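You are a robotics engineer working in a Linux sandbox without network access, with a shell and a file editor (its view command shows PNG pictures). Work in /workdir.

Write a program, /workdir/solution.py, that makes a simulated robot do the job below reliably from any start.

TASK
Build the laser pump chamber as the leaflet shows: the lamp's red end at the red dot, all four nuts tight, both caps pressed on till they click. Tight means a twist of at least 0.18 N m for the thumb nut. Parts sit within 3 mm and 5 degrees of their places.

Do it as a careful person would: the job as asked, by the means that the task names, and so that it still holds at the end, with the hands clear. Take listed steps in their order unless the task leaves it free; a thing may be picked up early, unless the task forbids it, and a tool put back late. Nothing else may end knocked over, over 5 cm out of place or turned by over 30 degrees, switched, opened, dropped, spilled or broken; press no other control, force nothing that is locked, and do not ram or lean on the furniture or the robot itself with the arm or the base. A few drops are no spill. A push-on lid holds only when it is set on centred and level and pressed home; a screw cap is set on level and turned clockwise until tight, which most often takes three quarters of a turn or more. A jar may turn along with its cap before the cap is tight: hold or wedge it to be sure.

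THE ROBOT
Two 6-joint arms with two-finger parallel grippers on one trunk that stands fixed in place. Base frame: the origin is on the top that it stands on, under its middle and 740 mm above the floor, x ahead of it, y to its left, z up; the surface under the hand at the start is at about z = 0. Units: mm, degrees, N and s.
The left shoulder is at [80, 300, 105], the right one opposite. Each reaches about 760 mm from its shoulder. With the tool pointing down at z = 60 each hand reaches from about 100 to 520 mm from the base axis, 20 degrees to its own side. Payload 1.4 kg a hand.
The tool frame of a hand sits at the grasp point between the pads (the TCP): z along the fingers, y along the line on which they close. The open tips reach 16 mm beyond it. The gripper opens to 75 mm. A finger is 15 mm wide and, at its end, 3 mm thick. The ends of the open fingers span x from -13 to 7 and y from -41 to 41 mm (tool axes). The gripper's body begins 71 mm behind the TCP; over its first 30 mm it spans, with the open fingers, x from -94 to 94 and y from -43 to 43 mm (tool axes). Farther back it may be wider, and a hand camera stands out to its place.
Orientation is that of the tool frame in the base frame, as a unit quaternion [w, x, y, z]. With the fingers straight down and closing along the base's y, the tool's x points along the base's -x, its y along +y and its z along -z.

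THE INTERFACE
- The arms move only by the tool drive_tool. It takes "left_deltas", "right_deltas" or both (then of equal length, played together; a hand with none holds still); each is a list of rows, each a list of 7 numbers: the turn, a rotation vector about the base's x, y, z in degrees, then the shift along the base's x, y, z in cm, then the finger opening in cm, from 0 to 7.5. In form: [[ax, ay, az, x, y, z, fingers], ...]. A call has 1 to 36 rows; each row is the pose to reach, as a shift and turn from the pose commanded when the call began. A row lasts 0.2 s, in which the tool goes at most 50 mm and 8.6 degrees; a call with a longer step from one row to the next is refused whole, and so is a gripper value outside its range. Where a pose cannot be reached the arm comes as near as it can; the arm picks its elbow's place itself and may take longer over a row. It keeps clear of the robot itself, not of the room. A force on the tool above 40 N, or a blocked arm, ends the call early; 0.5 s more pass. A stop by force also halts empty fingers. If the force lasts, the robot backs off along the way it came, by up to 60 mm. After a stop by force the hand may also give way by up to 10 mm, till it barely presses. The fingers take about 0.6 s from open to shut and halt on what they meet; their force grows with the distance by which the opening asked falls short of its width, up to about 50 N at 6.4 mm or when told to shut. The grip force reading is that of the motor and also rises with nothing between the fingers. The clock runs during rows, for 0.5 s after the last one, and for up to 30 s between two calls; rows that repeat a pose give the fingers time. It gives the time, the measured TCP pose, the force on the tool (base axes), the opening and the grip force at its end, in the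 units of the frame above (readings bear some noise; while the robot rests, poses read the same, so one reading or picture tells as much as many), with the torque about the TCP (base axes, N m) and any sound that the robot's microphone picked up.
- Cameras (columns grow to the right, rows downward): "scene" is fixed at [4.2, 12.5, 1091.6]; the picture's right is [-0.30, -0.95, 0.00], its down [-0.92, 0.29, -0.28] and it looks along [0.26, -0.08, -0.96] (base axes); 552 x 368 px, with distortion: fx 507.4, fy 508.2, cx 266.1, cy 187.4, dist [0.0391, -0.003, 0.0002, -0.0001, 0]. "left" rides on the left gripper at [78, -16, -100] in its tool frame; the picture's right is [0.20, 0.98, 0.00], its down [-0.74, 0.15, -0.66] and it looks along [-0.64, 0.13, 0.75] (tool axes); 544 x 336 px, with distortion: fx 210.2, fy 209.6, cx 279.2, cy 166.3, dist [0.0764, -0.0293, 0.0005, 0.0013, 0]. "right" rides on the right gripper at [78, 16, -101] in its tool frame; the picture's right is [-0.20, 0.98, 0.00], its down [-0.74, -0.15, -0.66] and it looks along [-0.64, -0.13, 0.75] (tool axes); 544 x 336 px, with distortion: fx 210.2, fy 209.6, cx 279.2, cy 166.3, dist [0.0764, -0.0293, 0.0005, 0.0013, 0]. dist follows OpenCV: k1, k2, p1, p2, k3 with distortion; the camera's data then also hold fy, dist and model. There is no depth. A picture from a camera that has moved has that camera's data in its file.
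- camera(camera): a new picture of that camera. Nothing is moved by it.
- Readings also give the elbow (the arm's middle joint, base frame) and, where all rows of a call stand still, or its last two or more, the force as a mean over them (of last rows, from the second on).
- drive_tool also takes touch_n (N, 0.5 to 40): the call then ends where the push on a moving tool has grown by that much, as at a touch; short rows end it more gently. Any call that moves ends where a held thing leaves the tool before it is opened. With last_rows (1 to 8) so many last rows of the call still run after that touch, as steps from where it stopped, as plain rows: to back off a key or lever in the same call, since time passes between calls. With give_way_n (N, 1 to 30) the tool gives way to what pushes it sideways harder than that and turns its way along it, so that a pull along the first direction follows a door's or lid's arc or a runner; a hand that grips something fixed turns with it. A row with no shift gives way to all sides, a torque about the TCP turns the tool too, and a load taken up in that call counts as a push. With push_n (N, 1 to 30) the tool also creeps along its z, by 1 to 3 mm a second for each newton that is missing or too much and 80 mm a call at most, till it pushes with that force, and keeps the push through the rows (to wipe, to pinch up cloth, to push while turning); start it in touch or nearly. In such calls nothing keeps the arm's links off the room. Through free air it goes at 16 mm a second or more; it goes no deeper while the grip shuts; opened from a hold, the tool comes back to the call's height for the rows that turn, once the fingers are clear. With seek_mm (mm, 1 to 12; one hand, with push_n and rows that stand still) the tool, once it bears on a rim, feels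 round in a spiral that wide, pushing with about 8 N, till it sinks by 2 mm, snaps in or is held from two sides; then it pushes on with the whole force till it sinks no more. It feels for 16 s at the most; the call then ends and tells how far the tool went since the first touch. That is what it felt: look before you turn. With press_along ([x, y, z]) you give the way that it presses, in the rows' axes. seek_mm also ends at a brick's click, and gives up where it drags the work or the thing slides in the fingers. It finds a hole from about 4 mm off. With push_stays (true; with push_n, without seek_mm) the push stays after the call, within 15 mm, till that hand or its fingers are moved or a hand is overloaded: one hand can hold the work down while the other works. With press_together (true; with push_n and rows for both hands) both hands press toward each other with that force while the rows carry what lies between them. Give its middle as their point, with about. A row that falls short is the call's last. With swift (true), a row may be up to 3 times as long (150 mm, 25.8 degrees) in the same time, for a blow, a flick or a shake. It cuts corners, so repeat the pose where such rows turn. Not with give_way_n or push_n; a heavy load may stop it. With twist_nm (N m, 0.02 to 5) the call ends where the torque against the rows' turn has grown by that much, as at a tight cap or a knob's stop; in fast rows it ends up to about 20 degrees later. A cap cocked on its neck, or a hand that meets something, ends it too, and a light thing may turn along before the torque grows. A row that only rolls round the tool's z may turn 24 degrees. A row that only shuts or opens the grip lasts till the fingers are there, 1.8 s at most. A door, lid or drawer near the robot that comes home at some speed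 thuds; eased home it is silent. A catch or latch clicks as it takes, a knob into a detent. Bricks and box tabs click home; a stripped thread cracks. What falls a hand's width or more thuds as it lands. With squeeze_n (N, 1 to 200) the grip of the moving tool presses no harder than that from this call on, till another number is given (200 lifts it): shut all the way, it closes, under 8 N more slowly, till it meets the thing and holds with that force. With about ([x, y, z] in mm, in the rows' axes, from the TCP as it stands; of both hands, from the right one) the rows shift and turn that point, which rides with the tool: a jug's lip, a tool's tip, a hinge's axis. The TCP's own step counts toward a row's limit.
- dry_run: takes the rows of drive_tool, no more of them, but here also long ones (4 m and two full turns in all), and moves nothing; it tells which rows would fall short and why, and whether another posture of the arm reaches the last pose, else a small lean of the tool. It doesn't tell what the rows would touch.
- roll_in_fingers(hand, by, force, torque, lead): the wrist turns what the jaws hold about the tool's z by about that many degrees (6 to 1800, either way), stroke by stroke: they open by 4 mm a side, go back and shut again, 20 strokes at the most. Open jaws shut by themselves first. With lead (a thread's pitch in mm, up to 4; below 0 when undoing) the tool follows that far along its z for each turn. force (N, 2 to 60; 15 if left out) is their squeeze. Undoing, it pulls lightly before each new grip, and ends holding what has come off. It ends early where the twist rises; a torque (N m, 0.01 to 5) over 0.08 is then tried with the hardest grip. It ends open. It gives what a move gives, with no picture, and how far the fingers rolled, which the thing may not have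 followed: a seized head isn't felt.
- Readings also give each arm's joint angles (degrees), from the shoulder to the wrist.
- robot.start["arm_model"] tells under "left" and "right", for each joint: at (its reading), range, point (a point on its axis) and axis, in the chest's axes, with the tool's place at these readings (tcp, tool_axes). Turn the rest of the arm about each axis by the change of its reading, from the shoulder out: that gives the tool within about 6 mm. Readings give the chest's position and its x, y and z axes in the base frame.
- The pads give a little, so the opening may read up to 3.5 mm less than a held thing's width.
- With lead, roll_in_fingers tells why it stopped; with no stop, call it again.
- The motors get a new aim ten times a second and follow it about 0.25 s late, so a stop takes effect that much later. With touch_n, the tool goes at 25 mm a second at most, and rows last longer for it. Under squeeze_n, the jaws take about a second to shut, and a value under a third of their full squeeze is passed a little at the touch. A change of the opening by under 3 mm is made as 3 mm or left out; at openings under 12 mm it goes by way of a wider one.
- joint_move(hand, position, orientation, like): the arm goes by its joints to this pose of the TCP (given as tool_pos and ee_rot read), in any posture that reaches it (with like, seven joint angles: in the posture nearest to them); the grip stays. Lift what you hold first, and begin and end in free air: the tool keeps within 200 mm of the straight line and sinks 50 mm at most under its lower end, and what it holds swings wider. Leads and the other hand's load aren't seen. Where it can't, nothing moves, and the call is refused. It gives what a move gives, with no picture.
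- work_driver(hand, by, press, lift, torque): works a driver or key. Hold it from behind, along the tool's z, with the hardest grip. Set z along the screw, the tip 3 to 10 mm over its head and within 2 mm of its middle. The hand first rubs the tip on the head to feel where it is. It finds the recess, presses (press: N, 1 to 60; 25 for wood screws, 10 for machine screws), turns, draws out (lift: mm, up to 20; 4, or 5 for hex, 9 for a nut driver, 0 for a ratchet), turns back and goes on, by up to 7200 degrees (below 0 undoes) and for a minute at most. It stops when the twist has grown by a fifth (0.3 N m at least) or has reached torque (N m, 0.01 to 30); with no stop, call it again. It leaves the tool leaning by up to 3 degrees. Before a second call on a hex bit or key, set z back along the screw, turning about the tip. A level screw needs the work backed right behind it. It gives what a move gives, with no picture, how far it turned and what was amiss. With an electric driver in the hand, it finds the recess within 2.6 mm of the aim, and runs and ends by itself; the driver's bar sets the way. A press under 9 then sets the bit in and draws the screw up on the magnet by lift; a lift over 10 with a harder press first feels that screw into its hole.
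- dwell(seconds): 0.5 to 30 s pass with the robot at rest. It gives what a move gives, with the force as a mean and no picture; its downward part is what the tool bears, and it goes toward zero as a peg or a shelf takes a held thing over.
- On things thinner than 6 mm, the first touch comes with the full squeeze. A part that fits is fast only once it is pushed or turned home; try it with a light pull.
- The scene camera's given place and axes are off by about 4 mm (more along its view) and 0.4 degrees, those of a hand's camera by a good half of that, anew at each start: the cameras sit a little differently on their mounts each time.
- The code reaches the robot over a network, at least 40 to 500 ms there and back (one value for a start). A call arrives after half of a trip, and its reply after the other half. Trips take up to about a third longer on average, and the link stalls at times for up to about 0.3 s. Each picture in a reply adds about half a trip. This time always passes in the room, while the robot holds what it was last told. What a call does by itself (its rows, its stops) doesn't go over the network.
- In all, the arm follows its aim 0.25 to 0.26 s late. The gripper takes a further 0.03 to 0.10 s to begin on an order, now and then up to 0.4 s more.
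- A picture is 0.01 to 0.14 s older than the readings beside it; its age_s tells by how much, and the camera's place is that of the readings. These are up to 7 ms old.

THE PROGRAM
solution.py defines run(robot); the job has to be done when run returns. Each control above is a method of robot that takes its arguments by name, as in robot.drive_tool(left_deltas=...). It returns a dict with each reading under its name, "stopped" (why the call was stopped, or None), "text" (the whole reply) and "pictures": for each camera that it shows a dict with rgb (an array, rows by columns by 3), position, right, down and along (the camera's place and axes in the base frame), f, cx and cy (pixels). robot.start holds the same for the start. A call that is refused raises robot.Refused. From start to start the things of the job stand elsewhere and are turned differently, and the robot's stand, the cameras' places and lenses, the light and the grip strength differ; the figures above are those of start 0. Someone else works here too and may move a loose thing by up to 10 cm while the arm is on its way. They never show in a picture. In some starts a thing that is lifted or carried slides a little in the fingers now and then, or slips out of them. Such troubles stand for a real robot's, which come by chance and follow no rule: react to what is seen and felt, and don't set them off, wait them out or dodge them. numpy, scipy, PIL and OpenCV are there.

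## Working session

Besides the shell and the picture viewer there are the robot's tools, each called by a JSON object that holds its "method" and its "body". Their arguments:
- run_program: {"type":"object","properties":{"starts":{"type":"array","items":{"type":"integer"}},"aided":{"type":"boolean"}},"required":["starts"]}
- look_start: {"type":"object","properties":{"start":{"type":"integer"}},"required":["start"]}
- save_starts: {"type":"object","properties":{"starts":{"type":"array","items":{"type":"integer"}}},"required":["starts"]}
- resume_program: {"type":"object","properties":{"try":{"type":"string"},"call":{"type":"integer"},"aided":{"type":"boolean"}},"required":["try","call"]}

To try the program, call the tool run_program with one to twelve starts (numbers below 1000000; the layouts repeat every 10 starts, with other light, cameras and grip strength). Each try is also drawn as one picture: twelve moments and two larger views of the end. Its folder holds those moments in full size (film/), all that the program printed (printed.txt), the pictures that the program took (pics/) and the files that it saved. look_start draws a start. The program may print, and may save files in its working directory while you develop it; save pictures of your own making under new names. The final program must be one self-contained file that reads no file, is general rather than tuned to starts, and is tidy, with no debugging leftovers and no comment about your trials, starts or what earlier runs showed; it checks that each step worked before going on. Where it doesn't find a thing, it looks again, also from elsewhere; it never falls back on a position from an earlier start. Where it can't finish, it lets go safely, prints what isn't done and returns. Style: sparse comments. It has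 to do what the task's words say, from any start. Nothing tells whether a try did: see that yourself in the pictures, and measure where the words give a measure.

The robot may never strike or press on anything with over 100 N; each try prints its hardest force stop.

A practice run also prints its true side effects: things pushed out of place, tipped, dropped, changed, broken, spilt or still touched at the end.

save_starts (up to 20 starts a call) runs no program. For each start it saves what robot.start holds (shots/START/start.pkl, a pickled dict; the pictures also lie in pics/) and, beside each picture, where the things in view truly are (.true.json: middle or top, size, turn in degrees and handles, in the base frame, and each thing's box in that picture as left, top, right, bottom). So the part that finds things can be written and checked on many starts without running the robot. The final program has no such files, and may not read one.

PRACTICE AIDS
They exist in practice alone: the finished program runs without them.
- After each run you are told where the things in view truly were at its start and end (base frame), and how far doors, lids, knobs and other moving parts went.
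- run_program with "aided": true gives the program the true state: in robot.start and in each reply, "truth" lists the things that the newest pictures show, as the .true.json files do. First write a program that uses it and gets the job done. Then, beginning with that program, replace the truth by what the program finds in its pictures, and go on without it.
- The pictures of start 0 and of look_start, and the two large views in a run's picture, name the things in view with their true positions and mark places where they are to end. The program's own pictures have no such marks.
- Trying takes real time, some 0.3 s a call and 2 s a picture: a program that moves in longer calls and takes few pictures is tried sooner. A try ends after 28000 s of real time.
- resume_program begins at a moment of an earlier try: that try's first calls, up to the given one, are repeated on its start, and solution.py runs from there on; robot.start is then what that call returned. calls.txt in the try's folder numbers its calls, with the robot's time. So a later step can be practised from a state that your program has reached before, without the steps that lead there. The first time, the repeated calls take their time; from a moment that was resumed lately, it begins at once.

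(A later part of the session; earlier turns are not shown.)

```bash
cd /workdir && cat dev/p5*.py
```

```text
# ---------------------------------------------------------------- the table

class Seat:
    """A place in the assembly, in the base's frame; found is where its part was last seen."""

    def __init__(self, kind, x, y, z, name=''):
        self.kind, self.local, self.found, self.fast = kind, at(x, y, z), None, False
        self.name = f'{name} {kind.name}'.strip()

    def miss(self, local):
        return offset(self.kind.align(self.local, local), local)

    def holds(self, local, roughly=False):
        miss = self.miss(local)
        miss[2] = max(miss[2], -0.4 * miss[2])  # a part cannot lie too low, but may seem to
        return (np.abs(miss) < ([6.4, 6.4, 7.7, 9, 9, 9] if roughly else [2.9, 2.9, 2.2, 3.2, 2.2, 4])).all()

    def finish(self):
        """A part that is home lies level and at its proper height."""
        self.found, self.fast = nudge(self.found, -self.miss(self.found) * [0, 0, 1, 1, 1, 0]), True


class Table:
    """Where the base, the loose parts and the obstacles are."""

    def __init__(self):
        self.base, self.leaflet, self.rests, self.floating = None, None, [], True
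        self.sightings, self.fallen = [], set()  # (quality, kind, pose); kinds
        sides = (('right', -54), ('left', 54))
        self.seats = [Seat(SADDLE, 0, y, 0, side) for side, y in sides]
        self.seats += [Seat(FLAT, 0, 0, 0), Seat(ROD, 13, 0, 23.5), Seat(LAMP, -13, 0, 23.5), Seat(ARCH, 0, 0, 10)]
        self.seats += [Seat(CLAMP, 0, y, 24, side) for side, y in sides] + [Seat(COVER, 0, 0, 42)]
        self.seats += [Seat(NUT, x, y, 50, f"{'far' if x > 0 else 'near'} {'left' if y > 0 else 'right'}") for x, y in STUDS]
        self.seats += [Seat(kind, *SPOTS[colour]) for colour, kind in CAPS.items()]

    def assembly(self, base=None):
        base = self.base if base is None else base
        return [(BASE, base)] + [(s.kind.shape, base @ s.found) for s in self.seats if s.found is not None]

    def wall_room(self, poses, points):
        """How far the points stay from the wall on the right, for each of the poses."""
        return (poses[:, 1, :3] @ points.T).min(1) + poses[:, 1, 3] - self.base[1, 3] + WALL

    def wanted(self):
        return collections.Counter(seat.kind for seat in self.seats if seat.found is None)

    def loose(self):
        """The best sightings that fit together, no more of a kind than are still to be built in."""
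        chosen, wanted = [], self.wanted()
        for _, kind, pose in sorted(self.sightings, key=lambda s: -s[0]):
            if wanted[kind] and not any(overlap(kind, pose, *other) for other in chosen):
                chosen.append((kind, pose))
                wanted[kind] -= 1
        return chosen

    def poses(self, kind):
        return [pose for k, pose in self.loose() if k is kind]

    def neighbours(self, kind, pose):
        def gap(part):
            return cdist(apply(pose, kind.points), apply(part[1], part[0].points)).min()
        return sorted((part for part in self.loose() if part[1] is not pose and gap(part) < 25), key=gap)

    def forget(self, kind, pose):
        self.sightings = [s for s in self.sightings if not overlap(kind, pose, *s[1:])]

    def claim(self, seat):
        """Counts a loose part that lies at the seat as built in."""
        for pose in self.poses(seat.kind):
            local = seat.kind.align(inv(self.base) @ pose, seat.local)
            if seat.holds(local, roughly=True):
                self.forget(seat.kind, pose)
                seat.found = local

    def find_base(self, arm, view):
        """Finds the base from scratch by its blue and its orange disc."""
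        fits = []
        for blue, orange in itertools.product(view.blobs('blue', PLATE), view.blobs('orange', PLATE)):
            d = blue - orange
            if abs(norm(d) - 214) < 30 and d[1] > 0:
                guess = at(*(blue + orange) / 2, math.degrees(math.atan2(-d[0], d[1]))) @ at(-30, 0)
                x, share = best_fit([view], lambda x: [(BASE, nudge(guess, x), True)], [6, 6, 6, 3.5, 3.5, 3], 40,
                                    (12, 8, 5, 3, 2, 2))
                fits.append((share, nudge(guess, x)))
        share, seen = max(fits, key=lambda f: f[0], default=(0, None))
        if share > 0.5:
            if self.base is None:
                self.base = at(*seen[:2, 3], PLATE, yaw_of(seen))
            self.learn(arm, view, seen)
        return share > 0.5

    def learn(self, arm, view, seen):
        in_tool = arm.mount @ inv(view.pose) @ seen
        self.base = arm.learn(view.q, in_tool, self.base, 100 if self.floating else 1e-3)
        tool = arm.actual([view.q])[0][0]
        view.pose = tool @ arm.mount
        return tool @ in_tool

    def sight_base(self, arm, view, slack=1.0, extra=()):
        """Improves the arm's model from the base, if that is in view. Returns the base as seen."""
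        hiding = [(shape, m, False) for shape, m in extra]
        if arm.kind:
            hiding.append((arm.kind.shape, view.pose @ inv(arm.mount) @ arm.held, False))

        def items(x):
            return [(shape, m @ at(x[6], x[7], 0, x[8]) if shape is COVER.shape else m, shape in (BASE, COVER.shape))
                    for shape, m in self.assembly(nudge(self.base, x))] + hiding
        if sum(len(o[1]) for o in view.outlines(items(np.zeros(9)))) < 70 or view.distance(self.base) > 300:
            return None
        sigma = np.r_[slack * np.array([2, 2, 2, 0.6, 0.6, 0.5]), 0.4, 0.4, 0.3]
        x, share = best_fit([view], items, sigma, 5, enough=0.6)
        if share < 0.6 or norm(x) > 3: note('base', share, x)
        return self.learn(arm, view, nudge(self.base, x)) if share > 0.45 else None

    def find_leaflet(self, views):
        """Finds the foot of the leaflet, which leans backwards behind the base."""
        maps = np.array([view.from_above(view.colours['grey'] | view.colours['white'], 0) for view in views])
        white = (maps > 0.7).sum(0) > (maps < 0.1).sum(0)
        x, y = self.base[:2, 3]
        white &= (GRID[..., 0] > x + 130) & (np.abs(GRID[..., 1] - y) < 300)
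        rows = np.flatnonzero(white.sum(1) * CELL > 200)
        if len(rows) > 3:
            x, y = GRID[rows[0], 0, 0] - 190, np.percentile(GRID[rows[3], white[rows[3]], 1], (2, 98)).mean()
        self.leaflet = np.array([(x + 190 + 0.75 * z, y + side, z) for z in (0, 18, 250) for side in (-218, 218)])

    def masked(self, view, things):
        """The view without these things and the leaflet; what stands before the leaflet's white margin is kept."""
        view = copy.copy(view)
        margin, sheet = (view.silhouette([self.leaflet[i:i + 4]], np.eye(4)) for i in (0, 2))
        paper = cv2.erode((view.colours['white'] | view.colours['grey']).astype(np.uint8), None) > 0
        view.free = view.free & ~sheet & ~(margin & paper)
        for shape, m in things:
            view.hide(shape, m)
        return view

    def scan(self, view):
        """Takes up the loose parts that a picture shows, and drops the sightings that it belies."""
        view = self.masked(view, self.assembly())
        found = []
        for kind, count in self.wanted().items():
            for lie in kind.lies if kind in self.fallen else kind.lies[:1]:
                for guess in view.search(kind, lie, 3 if count == 1 else 8):
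                    x, share = fit([view], lambda x: [(kind.shape, nudge(guess, x), True)],
                                   [5, 5, 1.5, 0.3, 0.3, 6], (6, 4, 3, 2))
                    pose = nudge(guess, x)
                    quality = share * np.prod(view.filling(kind, pose))
                    if quality > 0.27:
                        found.append((quality * min(1, 270 / view.distance(pose)), kind, pose))
        fresh = []
        for quality, kind, pose in sorted(found, key=lambda f: -f[0] * len(f[1].points) ** 0.15):
            if view.filling(kind, pose)[0] > 0.4:
                fresh.append((quality, kind, pose))
                view.hide(kind.shape, pose)
        for sighting in self.sightings:
            seen, right = view.filling(*sighting[1:])
            if seen < 0.6 or right > 0.3 or view.distance(sighting[2]) > 350:
                fresh.append(sighting)
        self.sightings = fresh

    def colour_fits(self, views, kind, lie, spot, count=8):
        """Poses near spot, tilted from lie, that put a part's colours where the pictures have them."""
        lie, heights = at(*-apply(lie, kind.middle)) @ lie, cv2.erode(self.heights(), None, iterations=3)
        body = np.vstack([(points + np.roll(points, i, 0)) / 2 for _, points in kind.shape.solids for i in (0, 1, 2)])
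        patches = [(colour, cloud([box], 14)) for colour, box in kind.patches_at(lie)]
        homes = np.r_[spot, 40, 0, 0, 0] + RANDOM.uniform(-1, 1, (count, 1, 6)) * [60, 60, 0, 0, 0, 0]
        x = homes + RANDOM.uniform(-1, 1, (count, 600, 6)) * [50, 50, 40, 20, 20, 180]
        for spread in np.geomspace(14, 1, 16):
            poses = np.tile(np.eye(4), (x.size // 6, 1, 1))
            poses[:, :3, :3] = Rotation.from_euler('xyz', x[..., 3:].reshape(-1, 3), degrees=True).as_matrix()
            poses[:, :3, 3] = x[..., :3].reshape(-1, 3)
            poses = poses @ lie
            cost = np.abs(x[..., 3:5]).sum(2).ravel() / 400 + np.maximum(0, -5 - headroom(heights, poses, body)) / 90
            for view, (colour, points) in itertools.product(views, patches):
                gap = view.strays(colour, points @ poses[:, :3, :3].swapaxes(1, 2) + poses[:, None, :3, 3])
                cost += np.nan_to_num(gap / (gap + spread), nan=0.4).mean(1) * (1 if colour == patches[0][0] else 0.5)
            order = cost.reshape(count, -1).argsort(1)
            x = np.take_along_axis(x, order[:, :15, None], 1).repeat(10, 1)
            x[:, 1:] += 0.7 * spread * RANDOM.normal(size=(count, 149, 6))
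        return poses.reshape(count, -1, 4, 4)[range(count), order[:, 0]]

    def find_fallen(self, views, kind, spot):
        """Takes up a part that may lie anyhow and on anything, from pictures of one spot. Returns its pose."""
        things = self.assembly()
        alike = [(k.shape, m) for k, m in self.loose() if k.patches[0][0] == kind.patches[0][0]]
        views = [self.masked(view, alike + [thing for thing in things if thing[0] is kind.shape]) for view in views]
        around = np.linalg.norm(np.mgrid[0:800, -600:600].T - spot, axis=2).T < 50
        levels = [z for z, _ in collections.Counter(self.heights()[around].round()).most_common(3) if z > 0]
        level = [guess for view in views[-3:] for lie in kind.lies for z in [0] + levels
                 for guess in view.search(kind, raised(lie, z), 2)]
        level += [raised(self.base @ seat.local, z) for seat in self.seats if seat.kind is kind and seat.found is None
                  for z in (0, 5, *kind.catches)]

        def judged(guess, sigma, weight):
            pose, share = fit_part(views, kind, guess, sigma, things, 1, reaches=(9, 6, 4, 3, 2))
            seen, right = np.transpose([view.filling(kind, pose) for view in views])
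            quality = share * math.sqrt(np.average(right, weights=seen + 1e-6))
            items = [(kind.shape, pose, True)] + [(shape, m, False) for shape, m in things]
            points = sum(len(outline[1]) for view in views for outline in view.outlines(items))
            local = apply(inv(self.base) @ pose, kind.shape.corners)
            sunk = -(local[:, 2] + PLATE * (np.abs(local[:, :2]) > (50, 120)).any(1)).min(initial=0)
            weight *= (seen.max() > 0.5 and sunk < 5) / (1 + sunk ** 2 / 50)
            return weight * quality ** 2 * math.sqrt(points), quality, pose

        def best(found, count):
            return sorted(found, key=lambda f: -f[0])[:count]
        found = best([judged(guess, [5, 5, 1.5, 0.7, 0.7, 6], 1) for guess in level if norm(guess[:2, 3] - spot) < 130], 3)
        note('fallen', len(level), levels, [fmt((s, q, m[:3, 3], tilt(m))) for s, q, m in found])
        found += best([judged(guess, [4, 4, 4, 6, 6, 5], 0.8) for lie in kind.lies[kind.axis == 1:]
                       for guess in self.colour_fits(views, kind, lie, spot)], 3)
        note('  colour', [fmt((s, q, m[:3, 3], tilt(m))) for s, q, m in found[-3:]])
        for lap, count in enumerate((6, 2, 6, 3, 6, 3, 6, 3, 2)):
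            if lap > 1 and best(found, 1)[0][1] > 0.5:
                break
            for _, _, pose in best(found, count) * (12 // count):
                pivot = apply(pose, kind.patches[0][1].mean(0))
                shaken = at(*pivot) @ twist(RANDOM.normal(size=6) * [1, 1, 2, 5, 5, 2]) @ at(*-pivot) @ pose
                found.append(judged(shaken, [5, 5, 5, 8, 8, 6], 0.8))
        note('  loose', [fmt((s, q, m[:3, 3], tilt(m))) for s, q, m in best(found[6:], 3)])
        score, quality, pose = best(found, 1)[0]
        if kind.axis == 1:
            pose = kind.align(pose, at(0, 0, 0, yaw_of(pose)))
        if score > 0 and quality > 0.33:
            self.sightings.append((1 + quality, kind, pose))
        return pose

    def heights(self, without=None, floor=0.0):
        """A map of what stands on the table, in millimetre cells."""
        x, y = np.ogrid[0:800, -600:600]
        (foot, right, _), (_, left, _) = self.leaflet[:2]
        top = np.where((y > right) & (y < left), np.maximum(floor, 1.33 * (x - foot)), floor).astype(np.float32)
        for shape, m in self.assembly() + self.rests + [(kind.shape, m) for kind, m in self.loose()]:
            if without and shape is without[0].shape and norm(offset(m, without[1])[:3]) < 5:
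                continue
            for _, points in shape.solids:
                points = apply(m, points)
                lo, hi = np.clip([points[:, :2].min(0), points[:, :2].max(0) + 2] + MAP_ORIGIN, 0, top.shape).astype(int)
                patch = np.zeros(hi - lo, np.float32)
                hull = cv2.convexHull((8 * (points[:, :2] + MAP_ORIGIN - lo)[:, ::-1]).astype(np.int32))
                if patch.size:
                    cv2.fillConvexPoly(patch, hull, points[:, 2].max(), shift=3)
                    np.maximum(top[lo[0]:hi[0], lo[1]:hi[1]], patch, out=top[lo[0]:hi[0], lo[1]:hi[1]])
        return top


MAP_ORIGIN = np.array([0, 600])
WALL = 445


def overlap(kind_a, a, kind_b, b):
    between = (apply(b, kind_b.middle) - apply(a, kind_a.middle)) * [1, 1, 0]
    return any((np.abs(between @ m[:3, :3]) < kind.size / 2 + 4).all() for kind, m in ((kind_a, a), (kind_b, b)))


def widened(heights, by):
    return cv2.dilate(heights, cv2.getStructuringElement(cv2.MORPH_ELLIPSE, (2 * by + 1,) * 2))


def headroom(heights, poses, points):
    """How far the lowest of the points stands over the map, for each of the poses."""
    world = points @ poses[:, :3, :3].transpose(0, 2, 1) + poses[:, None, :3, 3]
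    cells = np.clip((world[..., :2] + MAP_ORIGIN).round(), 0, np.array(heights.shape) - 1).astype(int)
    return (world[..., 2] - heights[cells[..., 0], cells[..., 1]]).min(1)
```

```bash
cd /workdir && sed -n 1,340p dev/p6*.py
```

```text
# ---------------------------------------------------------------- the job

SURVEY = [(385, 280, 118, 0, 3), (225, 260, 140, 0, -3), (225, 130, 135, 0, 0), (335, 54, 115, 0, 3),
          (335, 40, 114, 40, 0), (335, 70, 115, -90, 8), (345, 0, 115, -45, 12), (420, 60, 125, -20, 12), (430, 220, 130, 0, 15)]
FURTHER = [(300, 360, 125, 0, 0), (400, 360, 125, 0, 10), (300, 170, 125, 90, 0), (220, 60, 125, -70, 0), (220, 340, 125, 60, 0)]
PARK = (330, 340, 125, 0, 0)
SPARES = (16, 10, 6)
LEANS = (0, 5, 10, 15, 20, 25, 30, -8, -16)
WIDE_LEANS = (0, 12, 25, 38, -12, -25, -36)
Plan = collections.namedtuple('Plan', 'cost arm kind pose width spare take put')


def station(arm, x, y, z, yaw, pitch):
    return tool_pose(x, arm.sign * y, z, arm.sign * yaw, pitch)


class Job:
    def __init__(self, robot):
        self.robot = robot
        self.table = Table()
        self.arms = [Arm(robot, 'right'), Arm(robot, 'left')]

    def survey(self):
        """Looks over the whole table, and learns the errors of both arms and cameras on the way."""
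        table = self.table
        views = [view for arm in self.arms for view in self.calibrate(arm)]
        table.find_leaflet(views)
        for view in views:
            table.scan(view)
        for kind, count in table.wanted().items():
            self.search(kind, count=count)
        table.rests = [(REST, pose) for kind, pose in table.loose() if kind.axis == 1]
        note('world', table.base[:3, 3], table.leaflet[:2], [(k.name, m[:3, 3].round().tolist(), round(yaw_of(m))) for k, m in table.loose()])

    def calibrate(self, arm):
        table = self.table
        for shift in (0, 12, -12):
            views = []
            for x, y, *rest in SURVEY:
                arm.line(station(arm, x + shift, y + shift, *rest), 35)
                views.append(arm.look())
            arm.line(station(arm, *PARK), 35)
            arm.find_mount(views)
            arm.grey = np.log(np.median(views[1].image) + 4)
            for view in views:
                arm.prepare(view)
            views = views[3:] + views[:3]
            table.floating = table.base is None
            first = next((view for view in views if table.find_base(arm, view)), None)
            if first:
                break
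        else:
            raise Retry('the base is nowhere to be seen')
        for view in views:
            if view is not first:
                arm.prepare(view)
                table.sight_base(arm, view, 1.5)
        table.floating = False

        def colour(box, m):
            return np.log(4 + np.median(np.vstack([v.image[v.free & v.silhouette([box], m)] for v in views]), 0))
        plate = colour(corners((-25, -95, 0), (25, 95, 0)), table.base)
        arm.grey = plate - plate.mean() + colour(corners((150, -420, 0), (510, 370, 0)), np.eye(4)).mean()
        for view in views:
            arm.prepare(view)
        return views

    def search(self, kind, near=None, count=1):
        """Looks for a part from one place after another, beginning near where it was lost."""
        stops = [(arm, station(arm, *place)) for places in (FURTHER, SURVEY) for arm in self.arms for place in places]
        if near is not None:
            stops.sort(key=lambda stop: norm(apply(stop[1], (-30, 0, 0))[:2] - near[:2, 3]))
        for arm, pose in stops:
            if len(self.table.poses(kind)) >= count:
                return
            with contextlib.suppress(Retry):
                aside = max(0, 30 - self.table.wall_room(pose[None], hand_points(75))[0])
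                self.travel(arm, at(RANDOM.uniform(-10, 10), aside) @ pose, 75)
                view = arm.look()
                self.table.sight_base(arm, view)
                self.table.scan(view)
                note('search', kind.name, arm.side, pose[:3, 3], len(self.table.poses(kind)))

    def look_round(self, spot):
        """Pictures of a spot from up to three sides."""
        arm, maps = self.arms[int(spot[1] > 0)], self.maps()
        z = 60 + max(20, widened(maps[0], 30)[tuple((spot.clip(-599, 599) + MAP_ORIGIN).astype(int))])
        aims = np.array([tool_pose(*spot + shift, z, yaw, lean) for yaw in range(-180, 180, 20) for lean in (0, 15)
                         for shift in ((0, 0), (-50, 0), (50, 0), (0, 50))])
        tools = aims @ at(25, 0)
        costs = self.costs(arm, tools, 0, 75, maps) + np.linalg.norm(aims[:, :2, 3] - spot, axis=1) / 10
        costs += 2 * RANDOM.random(len(costs))
        views = []
        while len(views) < 3 and np.isfinite(costs).any():
            tool = tools[costs.argmin()]
            costs[tools[:, :3, 1] @ tool[:3, 1] > 0.6] = np.inf
            with contextlib.suppress(Retry):
                self.travel(arm, tool, 75)
                views.append(arm.look())
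                self.table.sight_base(arm, views[-1])
        return views

    def examine(self, kind, where):
        """Finds how a part lies that has fallen near where, and what it has done to its neighbours."""
        table, views = self.table, []
        table.fallen.add(kind)
        for _ in range(2):
            table.forget(kind, where)
            spot = apply(where, kind.middle)[:2]
            views += self.look_round(spot)
            if not views:
                return
            where = table.find_fallen(views, kind, spot)
            if norm(apply(where, kind.middle)[:2] - spot) < 40:
                break
        found = [(kind.shape, pose) for pose in table.poses(kind)]
        for view in views[-3:]:
            table.scan(table.masked(view, found))
        for pose in table.poses(kind):
            for view in views: shot(view, [(kind.shape, pose, True)])
            note('  lies', pose[:3, 3], tilt(pose), truth(views[-1], kind, pose))

    # ------------------------------------------------------------ moving about

    def travel(self, arm, goal, opening=None):
        """Goes to a pose by the lowest way that clears everything."""
        self.make_way(arm)
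        self.go(arm, goal, opening)

    def make_way(self, arm):
        for other in self.arms:
            if other is not arm and other.sign * other.pose[1, 3] < 300:
                self.park(other)

    def park(self, arm):
        self.go(arm, station(arm, *PARK))

    def go(self, arm, goal, opening=None):
        end = arm.solve([goal], firmness=1)[0][0]
        points = hand_points(round(max(arm.gap, opening or 0)))
        if arm.kind:
            points = np.vstack([points, apply(arm.held, arm.kind.points)])
        heights = widened(self.table.heights(floor=28), 11)
        step = offset(arm.pose, goal)
        qs = np.linspace(arm.q, end, 3 + int(norm(step[:3]) / 12 + np.abs(end - arm.q).max() / 5))
        ground = arm.actual(qs)[0]
        detour = np.zeros((len(qs), 2))  # to the left, and up
        slope = 7 * np.maximum(np.abs(np.subtract.outer(*[np.arange(len(qs))] * 2)) - 2, 0)[..., None]

        def shifted(poses, shifts, start):
            return arm.solve(np.array([at(0, *shift) for shift in shifts]) @ poses, start=start, firmness=0.5)[0]
        for _ in range(5):
            path = shifted(ground, detour, qs)
            poses = arm.actual(path)[0]
            room = np.minimum(headroom(heights, poses, points), arm.wrist_room(heights, path))
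            short = np.c_[14 - self.table.wall_room(poses, points), 9 - room]
            if short.max() < 1:
                break
            detour = np.maximum(detour, (detour + short - slope).max(1))
        rise = shifted(ground[0], np.linspace(0, detour[0], 4)[1:], arm.q)
        fall = shifted(ground[-1], np.linspace(detour[-1], 0, 4)[1:], end)
        if opening and detour[0, 1] > 5:
            arm.play(rise)
            rise = rise[-1:]
        arm.opening = float(opening or arm.opening)
        arm.play(np.vstack([rise, path, fall]), 32)
        goal = arm.actual([end])[0][0]
        if not arm.stopped and 5 < norm(offset(arm.pose, goal)) < 25:
            note('lagging', offset(arm.pose, goal), arm.force)
            arm.play([end])
        if arm.stopped or norm(offset(arm.pose, goal)) > 12:
            if arm.short:
                arm.line(nudge(arm.pose, [*40 * unit(arm.pose[:2, 3] - arm.points[0, :2]), 20, 0, 0, 0]))
            raise Retry(f'the {arm.side} arm was held up on its way')

    # ------------------------------------------------------------ planning

    def maps(self, without=None):
        floor = min(0, apply(without[1], without[0].points)[:, 2].min()) if without else 0
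        heights = self.table.heights(without, floor)
        return [widened(heights, by) for by in (1, 2, 4, 7)]

    def costs(self, arm, tools, rise, gap, maps):
        """What speaks against each tool pose: joints near their limits, a straight elbow, or little room."""
        spots = (tools @ np.array([[-22, 0, -70, 1], [-44, 0, -135, 1], [90, 0, -95, 1]]).T)[:, :2]
        body = np.minimum(np.linalg.norm(spots - arm.points[0, :2, None], axis=1), spots[:, 0] + 15)
        cost = np.maximum(0, [135, 135, 90] - body).max(1) / 6
        for poses in (tools, raised(tools, rise)):
            q, miss = arm.solve(poses)
            margin = np.minimum(q - arm.low, arm.high - q).min(1)
            cost += np.where(arm.wrist_room(maps[2], q) < 0, np.inf, 0)
            cost += np.where(miss > 0.2, np.inf, 0.7 * np.maximum(0, 8 - margin) + np.abs(q[:, 5]) / 150)
            cost += np.maximum(0, 38 - q[:, 2]) / 6
        room = self.table.wall_room(tools, hand_points(gap))
        cost += np.where(room < 6, np.inf, np.maximum(0, 25 - room) / 4)
        for heights, price in zip(maps, (np.inf, 5, 2, 1)):
            open_ = np.flatnonzero(np.isfinite(cost))
            cost[open_] += np.where(headroom(heights, tools[open_], hand_points(gap)) < 1.5, price, 0)
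        sight = np.linspace(arm.mount[:3, 3], (14, 0, -2), 20)
        return cost + 4 * (headroom(maps[1], raised(tools, rise), sight) < 5)

    def blindness(self, arm, tools):
        """A price for poses from which the camera sees little of the base."""
        cameras = tools @ arm.mount
        ahead = (unit(self.table.base[:3, 3] - cameras[:, :3, 3]) * cameras[:, :3, 2]).sum(1)
        return np.maximum(0, np.degrees(np.arccos(ahead)) - 35) / 12

    def plans(self, kind, pose, goal):
        """The ways to take a part from pose to goal."""
        maps = self.maps((kind, pose))
        for arm, (index, (point, yaw, width)) in itertools.product(self.arms, enumerate(kind.grips)):
            leans = [(lean, flip) for lean in LEANS for flip in ((0, 180) if len(kind.spins) == 1 or point[0] else (0,))]
            grasps = np.array([at(*point) @ fingertips(yaw + flip, lean) for lean, flip in leans])
            total = np.array([0.15 * abs(lean) + 0.3 * index for lean, _ in leans])
            choice = []
            for place, rise, gap in ((pose, 30, width + 16), (goal, kind.entry + 7, width + 9)):
                tools = place @ np.array(kind.spins) @ grasps[:, None]
                cost = self.costs(arm, tools.reshape(-1, 4, 4), rise, gap, maps).reshape(len(grasps), -1)
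                if kind is NUT and place is goal:
                    stroke = np.maximum.accumulate([np.roll(cost, i, 1) for i in range(12)])
                    cost = stroke[4] + 0.5 * np.isinf(stroke).sum(0)
                if place is goal:
                    cost += self.blindness(arm, raised(tools.reshape(-1, 4, 4), rise)).reshape(cost.shape)
                total += cost.min(1) + abs(place[1, 3] - 300 * arm.sign) / 200
                choice.append(tools[np.arange(len(tools)), cost.argmin(1)])
            for i in np.flatnonzero(np.isfinite(total)):
                yield Plan(total[i], arm, kind, pose, width, 16, choice[0][i], choice[1][i])

    def holds(self, kind, pose):
        """The ways to get hold of a part however it lies; their put is the same hold on a level table."""
        maps, lie = self.maps((kind, pose)), kind.lie_of(pose)
        for arm, (handles, width), lean, yaw in itertools.product(self.arms, kind.handles(lie), WIDE_LEANS, (0, 180)):
            level = handles @ fingertips(yaw, lean)
            tools = pose @ inv(lie) @ level
            costs = np.array([self.costs(arm, tools, 30, width + spare, maps) + (16 - spare) / 2 for spare in SPARES])
            costs += np.linspace(0, 5, len(tools)) + abs(lean) / 5
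            j, i = np.unravel_index(costs.argmin(), costs.shape)
            if np.isfinite(costs[j, i]):
                yield Plan(costs[j, i], arm, kind, pose, width, SPARES[j], tools[i], level[i])

    @staticmethod
    def rolls(hold):
        """The ways to turn a held part so far that, set down and let go, it falls onto a better face."""
        held, across = inv(hold.take) @ hold.pose, hold.put[:3, 1]
        points = apply(held, hold.kind.shape.corners)
        tipping = math.degrees(math.atan2(hold.width, np.ptp(apply(hold.put, points)[:, 2])))
        turns = [115 * across] if hold.width > BROAD else [64 * np.cross(across, UP), 72 * across, 85 * across]
        for vector in turns + [-vector for vector in turns]:
            tool = frame(turn(vector) @ hold.put[:3, :3])
            part = apply(tool, points)[:, 2].min()
            drop = max(0, part - apply(tool, hand_points(hold.width))[:, 2].min())
            if tilt(tool @ held) < tilt(hold.put @ held) - 55 and drop < 18:
                cost = hold.cost + drop / 2 + max(0, tipping + 22 - norm(vector))
                yield hold._replace(cost=cost, put=raised(tool, drop - part))

    def set_downs(self, hold):
        """The free spots at which a held part can be set down."""
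        arm, tool = hold.arm, at(*-hold.put[:2, 3]) @ hold.put
        roomy = [widened(heights, 4 * (i + 2)) for i, heights in enumerate(self.maps((hold.kind, hold.pose)))]
        spots = np.array([at(x, y, 0, yaw) for x in range(200, 480, 30) for y in range(-360, 380, 30)
                          if roomy[1][x, y + MAP_ORIGIN[1]] < 1 for yaw in range(0, 360, 30)])
        spots = spots[np.linalg.norm(spots[:, :2, 3] - arm.points[0, :2], axis=1) > 190]
        part = apply(tool @ inv(hold.take) @ hold.pose, hold.kind.points)
        spots = spots[headroom(roomy[1], spots, part * [1, 1, 0]) > -1]
        costs = sum(self.costs(arm, raised(spots @ drawn_back(tool, by), 4), 30, hold.width, roomy) for by in (0, 35))
        tools = spots @ tool
        costs += np.abs(tools[:, 1, 3] - 300 * arm.sign) / 50
        costs += np.linalg.norm(tools[:, :3, 3] - hold.take[:3, 3], axis=1) / 100
        return [hold._replace(cost=costs[i], put=tools[i]) for i in np.argsort(costs)[:10] if np.isfinite(costs[i])]

    def plan_move(self, kind, pose, whim):
        """A way to bring a part to a free spot, and to turn it on the way if it has toppled."""
        plain = list(self.holds(kind, pose))
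        for holds in ([rolled for hold in plain for rolled in self.rolls(hold)], plain):
            holds.sort(key=lambda hold: hold.cost + whim * RANDOM.random())
            for hold in itertools.islice(filter(self.is_open, holds), 10):
                plan = self.choose(self.set_downs(hold), whim)
                if plan:
                    return plan
        return None

    def is_open(self, plan, *onward):
        self.make_way(plan.arm)
        return plan.arm.reaches([over(plan.take, 38), plan.take, over(plan.take, 38), *onward])

    def choose(self, plans, whim):
        for plan in sorted(plans, key=lambda p: p.cost + whim * RANDOM.random())[:30]:
            if self.is_open(plan, raised(plan.put, 40), plan.put, at(-15, 0, -5) @ drawn_back(plan.put, 50)):
                note('plan', plan.kind.name, plan.cost, plan.arm.side, plan.spare, 180 - tilt(plan.take), (inv(plan.pose) @ plan.take)[:3, 3], yaw_of(plan.take), yaw_of(plan.put), plan.put[:3, 3], 180 - tilt(plan.put))
                return plan
        return None

    # ------------------------------------------------------------ picking

    def refit(self, view, kind, pose, sigma, base=None, tries=4):
        """Finds a part near where it is thought to be. Returns its pose and how well the picture agrees."""
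        found, share = fit_part([view], kind, pose, sigma, self.table.assembly(base), tries)
        seen, right = view.filling(kind, found)
        note('refit', kind.name, share, seen, right, offset(pose, found), truth(view, kind, found))
        shot(view, [(kind.shape, found, True)] + [(*other, False) for other in self.table.assembly(base)])
        return found, share if right > 0.2 or seen < 0.15 or share > 0.6 else 0

    def pick(self, plan):
        table, arm, kind, pose = self.table, plan.arm, plan.kind, plan.pose
        grasp = inv(pose) @ plan.take
        self.travel(arm, over(plan.take, 38), min(75, plan.width + 30))
        sigma = np.array([4, 4, 3, 2, 2, 3] if kind in table.fallen else [4, 4, 1.5, 0.4, 0.4, 3])
        enough = 0.45 if kind.axis == 2 else 0.3
        for slack in (1, 2):
            view = arm.look()
            table.sight_base(arm, view, slack)
            found, share = self.refit(view, kind, pose, sigma * [slack, slack, 1, 1, 1, slack], tries=4 * slack ** 2)
            if share >= enough:
                break
        table.forget(kind, pose)
        if share < enough:
            table.scan(view)
            raise Retry(f'the {kind.name} is not where it was', (kind, pose))
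        arm.opening = float(plan.width + plan.spare)
        arm.line(over(found @ grasp, 24))
        if plan.spare < 16:
            arm.settle(over(found @ grasp, 24), 0.8)
        arm.feel(over(found @ grasp, 1))
        miss = offset(arm.pose, found @ grasp)
        if norm(miss) > 8:
            arm.line(over(arm.pose, 30))
            raise Retry(f'the {kind.name} did not come between the fingers', (kind, found), fell=kind in table.fallen)
        pose, share = self.refit(arm.look(), kind, found, [1.5, 1.5, 1, 0.3, 0.3, 1])
        pose = pose if share > 0.35 else found
        arm.settle(pose @ grasp, 0.8)
        arm.grip(0, kind.squeeze)
        note('gripped', miss, offset(arm.pose, pose @ grasp), arm.gap)
        if abs(arm.gap - plan.width + 0.7) > 3:
            arm.grip(max(plan.width + plan.spare, arm.gap + 5))
            arm.line(over(arm.pose, 30))
            raise Retry(f'the fingers did not close on the {kind.name}', (kind, pose), fell=True)
        held = inv(arm.pose) @ pose
        arm.kind, arm.held, arm.match = kind, nudge(held, offset(held, inv(grasp)) * [0, 1, 0, 1, 0, 1]), 0
```

```bash
cd /workdir && sed -n 341,670p dev/p6*.py
```

```text
        self.origin = pose
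        arm.line(raised(arm.pose, 28))
        self.check_hold(arm, arm.look())

    def check_hold(self, arm, view, others=(), wide=True):
        """Finds how the part sits in the fingers, where it may have slid."""
        kind, tool = arm.kind, view.pose @ inv(arm.mount)
        held, share = fit_part([view], kind, arm.held, [1, 0.5, 0.7, 0.6, 1.5, 0.6], others, 4, tool)
        if wide and share < 0.85:
            slid, better = fit_part([view], kind, arm.held, [6, 0.5, 7, 0.6, 11, 0.6], others, 40, tool, enough=0.8)
            if better > 1.08 * share: note('  wide', offset(arm.held, held), share, offset(arm.held, slid), better)
            if better > max(0.35, share * (1.12 if slid[2, 3] > held[2, 3] else 1.3)):
                held, share = slid, better
        note('hold', kind.name, share, offset(arm.held, held), arm.gap, truth(view, kind, tool @ held))
        arm.held, arm.match = held, share
        shot(view, [(kind.shape, tool @ held, True)] + [(shape, m, False) for shape, m in others])

    # ------------------------------------------------------------ placing

    def sight_seat(self, arm, local, wide=True):
        """The tool pose that seats the held part, from one picture of both the part and the base."""
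        view = arm.look()
        base = self.table.sight_base(arm, view)
        base = self.table.base if base is None else base
        self.check_hold(arm, view, self.table.assembly(base), wide)
        return base @ arm.kind.align(local, inv(base) @ arm.pose @ arm.held) @ inv(arm.held)

    def lower(self, arm, goal, leeway):
        """Lets the held part down to its seat, and rubs it in where it catches."""
        def height():
            return arm.pose[2, 3] - goal[2, 3]
        depth = arm.kind.depth
        arm.line(raised(goal, arm.kind.entry + 4), 10)
        for level in arm.kind.catches:
            if height() > level - 2.5:
                arm.line(raised(goal, level - 5), 10, in_touch=True, touch_n=12)
                note('  down', level, offset(arm.pose, goal))
            for rubs in range(5):
                if height() < max(level - 3.5, depth + 2.2):
                    break
                if rubs == 4:
                    return False
                arm.rub(raised(goal, height()), (4 + rubs, 4 + rubs), (1.5, -3, -6), rubs)
                note('  rub', level, offset(arm.pose, goal))
        if height() > depth + 6:
            arm.line(raised(goal, depth + 2), 10, in_touch=True, touch_n=12)
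        arm.rub(raised(goal, depth), (5, 2), (2, -2, -3.5))
        note('  home', offset(arm.pose, goal))
        if arm.kind.axis == 1:  # an end cap may ride on a saddle
            arm.rub(goal, (11, 2), (-2, -3.5, -3.5), math.radians(90 + yaw_of(self.table.base)), veer=0)
            note('  along', offset(arm.pose, goal))
        return height() < depth + leeway + 0.8

    def is_seated(self, arm, seat, leeway):
        miss = offset(arm.pose @ inv(self.sight_seat(arm, seat.local, False)) @ self.table.base @ seat.local,
                      self.table.base @ seat.local)
        note('  seated', miss)
        return max(norm(miss[:2]), norm(miss[3:])) < leeway + 0.8 and miss[2] > -leeway

    def press_on(self, arm, goal):
        """Presses on a cap with shut fingertips, ever harder, till it clicks."""
        top, force = raised(goal, 20), 3
        arm.line(raised(top, 8))
        arm.grip(0, 30)
        arm.centre(raised(top, 8))
        arm.line(raised(top, -6), 5)
        touch = raised(arm.pose, -1)
        note('  on top', offset(arm.pose, top), arm.force)
        while force < 45 and not (arm.clicked or arm.stopped) and norm(offset(arm.pose, raised(top, -2))[:3]) < 7:
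            arm.bear(touch, np.linspace(force, force + 6, 4))
            force += 6
            note('  press', force, offset(arm.pose, top), arm.force)
        if not arm.stopped:
            arm.bear(touch, np.linspace(force, 0, 6))
        arm.line(raised(top, 15))
        return arm.clicked

    def stroke(self, arm, nut):
        """Joint angles for the longest clockwise turn of the held nut."""
        tools = np.array([nut @ at(0, 0, 0, 7.5 * i) @ inv(arm.held) for i in range(24, -25, -1)])
        blocked = np.flatnonzero(np.isinf(self.costs(arm, tools, 3, 35, self.maps())))
        first, last = max(blocked[blocked < 24], default=-1) + 1, min(blocked[blocked > 24], default=49)
        return arm.solve(tools[max(min(first, 24), min(last - 26, 24)):last][:35], firmness=2, margin=1.5)[0]

    def start_thread(self, arm, goal):
        """Turns a nut into its thread, and tries with a light pull whether it has taken."""
        path = self.stroke(arm, raised(goal @ arm.held, 3))
        note('  window', len(path), arm.place_on(path))
        arm.drive(path[arm.place_on(path):], in_touch=True)
        start = arm.pose
        arm.bear(start, (-3, -6, -9, -9))
        rise = arm.pose[2, 3] - start[2, 3]
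        arm.bear(start, (-4, 0))
        note('  pulled', rise)
        return rise < 6

    def tighten(self, arm, goal):
        """Runs a nut down stroke by stroke till it is tight."""
        path = self.stroke(arm, raised(goal @ arm.held, 2.5))
        turned, drags, snug = 0, [], False
        while turned < 9 * 360:
            arm.grip(35)
            arm.drive(path[arm.place_on(path)::-1])
            arm.settle(arm.actual(path[:1])[0][0], 1.5)
            if (snug or turned > 5.7 * 360) and self.torque_up(arm, path, np.median([0.04] + drags[:6])) > 0.26:
                return True
            arm.grip(0, 28)
            if arm.gap < 20:
                break
            arm.drive(path[arm.place_on(path):], in_touch=True, twist_nm=0.15)
            snug = bool(arm.stopped) or arm.torque > 0.2
            drags += [] if snug else [arm.torque]
            turned += 7.5 * arm.place_on(path) + 5
            note('  stroke', turned, arm.torque, arm.gap, offset(arm.pose, arm.actual(path[-1:])[0][0]))
        return False

    def torque_up(self, arm, path, drag):
        """Twists on slowly with the hardest grip. Returns the torque reached beyond the wrist's own drag."""
        arm.grip(0)
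        readings = [0]
        for t in np.arange(0.4, min(4.1, len(path) - 1), 0.4):
            arm.drive(np.array([[np.interp(t, range(len(path)), joint) for joint in path.T]]), in_touch=True)
            readings.append(arm.torque - drag)
            if min(readings[-2:]) > 0.31:
                break
        note('  torque', drag, np.array(readings) * 10)
        arm.relax()
        return np.mean(readings[-2:])

    def let_go(self, arm, rise):
        arm.kind = None
        arm.relax()
        arm.grip(arm.gap + 9)
        arm.line(raised(arm.pose, rise))

    def place(self, arm, seat, tool):
        table, kind = self.table, seat.kind
        goal = table.base @ kind.align(seat.local, inv(table.base) @ tool @ arm.held) @ inv(arm.held)
        hover = raised(goal, kind.entry + 12)
        picked, match, arm.clicked = arm.held, arm.match, False
        self.travel(arm, hover)
        for go, (aside, leeway) in enumerate(((0, 2.2), (0, 3.3), (1.3, 3.6), (1.3, 3.6))):
            arm.centre(hover)
            goal = at(*aside * unit(RANDOM.normal(size=2))) @ self.sight_seat(arm, seat.local)
            slid = offset(picked, arm.held)
            if go and (arm.match < 0.7 * match or slid[2] > 4.5 or abs(slid[4]) > 8):
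                raise Retry(f'the {kind.name} has slid in the fingers')
            if self.lower(arm, goal, leeway) and (self.start_thread(arm, goal) if kind is NUT else
                                                  kind.axis == 2 or self.is_seated(arm, seat, leeway)):
                break
            note('  AGAIN', truth(arm.look(), kind, arm.pose @ arm.held))
            arm.line(raised(arm.pose, hover[2, 3] - arm.pose[2, 3]), 10, in_touch=True)
            arm.line(hover)
        else:
            raise Retry(f'the {kind.name} does not go into its seat', (kind, self.origin), fell=True)
        seat.found = kind.align(seat.local, inv(table.base) @ arm.pose @ arm.held)
        arm.kind = None
        self.fasten(arm, seat, goal)

    def fasten(self, arm, seat, goal):
        """Finishes a part that the hand has brought to its seat, and leaves it."""
        kind = seat.kind
        fast = kind is not NUT or self.tighten(arm, goal)
        self.let_go(arm, kind.entry + 16)
        if kind in CAPS.values():
            fast = self.press_on(arm, goal)
        if self.inspect(arm, seat):
            fast = fast and seat.holds(seat.found, roughly=kind.axis == 2)
        elif not fast:
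            seat.found = None
            raise Retry(f'the {kind.name} has left its seat', (kind, self.table.base @ seat.local), fell=True)
        if not fast:
            raise Retry(f'the {kind.name} is not home yet')
        seat.finish()

    def inspect(self, arm, seat):
        """Notes where a part that is built in lies. Returns whether it was seen."""
        table, kind, local = self.table, seat.kind, seat.found
        view = arm.look()
        seat.found = None
        base = table.sight_base(arm, view, extra=[(kind.shape, table.base @ local)])
        base = table.base if base is None else base
        pose, share = self.refit(view, kind, base @ local, [1.5, 1.5, 2, 1, 1, 1], base)
        seat.found = kind.align(inv(base) @ pose, local) if share > 0.4 else local
        note('PLACED', seat.name, share, offset(kind.align(seat.local, seat.found), seat.found), truth(view, kind, None))
        return share > 0.4

    def revisit(self, seat, whim):
        """Brings an open hand over a part that is built in. Returns the arm and its pose for the grip."""
        pose = self.table.base @ seat.found
        plan = self.choose(self.plans(seat.kind, pose, pose), whim)
        if plan is None:
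            raise Retry(f'the {seat.name} is out of reach')
        arm, hover = plan.arm, raised(plan.put, seat.kind.entry + 16)
        self.travel(arm, hover, plan.width + 12)
        arm.centre(hover)
        self.inspect(arm, seat)
        arm.held = inv(plan.put) @ pose
        return arm, self.table.base @ seat.found @ inv(arm.held)

    def make_room(self, seat, whim):
        """Slides the arched reflector away from a clamp's seat, which its end may overhang."""
        arch, side = next(s for s in self.table.seats if s.kind is ARCH), np.sign(seat.local[1, 3])
        if side * arch.found[1, 3] > (-0.5 if whim else 0.8):
            arm, tool = self.revisit(arch, whim)
            arm.feel(raised(tool, 1))
            arm.grip(0, 20)
            arm.line(at(0, -10 * side) @ tool, 4, in_touch=True)
            self.let_go(arm, 32)
            self.inspect(arm, arch)

    def move(self, plan):
        """Sets a part down elsewhere, and draws the fingers out from it."""
        arm = plan.arm
        self.pick(plan)
        self.travel(arm, raised(plan.put, 30))
        arm.line(raised(plan.put, 8))
        arm.line(raised(plan.put, -10), 4, touch_n=10)
        note('  set down', offset(arm.pose, plan.put), arm.force)
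        where, arm.kind = arm.pose @ arm.held, None
        arm.relax()
        arm.grip(arm.gap + 8)
        arm.line(drawn_back(arm.pose, 35), 6)
        self.examine(plan.kind, where)

    def put_back(self, arm):
        """Sets the held part down where it came from."""
        goal = self.origin @ inv(arm.held)
        self.travel(arm, raised(goal, 25))
        arm.feel(raised(goal, -3))
        self.table.sightings.append((0.3, arm.kind, self.origin))
        self.let_go(arm, 30)

    def free_hands(self):
        for arm in self.arms:
            if arm.kind:
                self.put_back(arm)
            elif arm.touching or arm.gap < 60 and arm.pose[2, 3] < 110:
                self.let_go(arm, 10)

    def fetch(self, seat, near, whim):
        """Picks up a part for the seat. If it lies badly, it is moved first, or else what is in the way."""
        table, kind, goal = self.table, seat.kind, self.table.base @ seat.local
        for moves in range(6):
            self.search(kind, near)
            poses = table.poses(kind)
            if not poses:
                raise Retry(f'the {kind.name} is nowhere to be seen')
            plan = self.choose([plan for pose in poses if not kind.is_toppled(pose)
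                                for plan in self.plans(kind, pose, goal)], whim)
            if plan:
                self.pick(plan)
                return plan
            parts = table.neighbours(kind, goal)
            if any(self.plans(kind, goal, goal)):
                parts += [(kind, pose) for pose in poses] + table.neighbours(kind, poses[0])
            plan = next(filter(None, (self.plan_move(*part, whim + 2 * moves) for part in parts)), None)
            if not plan:
                raise Retry(f'the {kind.name} cannot be gripped where it seems to lie', (kind, poses[0]), fell=True)
            self.move(plan)
            near = plan.put
        raise Retry(f'the {kind.name} does not come to lie as it should')

    def mend(self, seat, whim):
        """Finishes a part that lies at its seat, or else counts it among the loose ones again."""
        table, kind = self.table, seat.kind
        arm, tool = self.revisit(seat, whim)
        if kind.axis == 2 and seat.holds(seat.found, roughly=True):
            arm.feel(raised(tool, 2))
            self.fasten(arm, seat, table.base @ kind.align(seat.local, seat.found) @ inv(arm.held))
        elif seat.holds(seat.found):
            seat.finish()
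        else:
            table.sightings.append((1, kind, table.base @ seat.found))
            seat.found = None

    def install(self, seat):
        table, kind, lost, fell = self.table, seat.kind, None, False
        for attempt in range(9):
            try:
                if attempt:
                    self.free_hands()
                if fell and seat.found is None:
                    self.examine(*lost)
                    table.claim(seat)
                if seat.found is not None:
                    self.mend(seat, 2 * attempt)
                if not seat.fast:
                    if kind is CLAMP:
                        self.make_room(seat, 2 * attempt)
                    plan = self.fetch(seat, lost and lost[1], 2 * attempt)
                    self.place(plan.arm, seat, plan.put)
                return True
            except Retry as trouble:
                print(f'Trouble with the {seat.name}: {trouble}.')
                lost, fell = trouble.lost or lost, trouble.fell or bool(trouble.lost and lost)
                if attempt:
                    table.fallen.add(kind)
        return False

    def build(self):
        self.survey()
        for seat in self.table.seats:
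            checkpoint(self)
            if not self.install(seat):
                return

    def work(self):
        steps = [self.build, self.free_hands]
        for step in steps + [functools.partial(self.park, arm) for arm in self.arms]:
            try:
                step()
            except (Retry, self.robot.Refused, ArithmeticError, ValueError, LookupError, cv2.error) as trouble:
                note(__import__('traceback').format_exc())
                print(f'Gave up: {trouble}.')
            if self.table.leaflet is None:
                break
        left = [seat.name for seat in self.table.seats if not seat.fast]
        print('Not done: ' + ', '.join(left) + '.' if left else 'The pump chamber is built.')


def run(robot):
    Job(robot).work()
```

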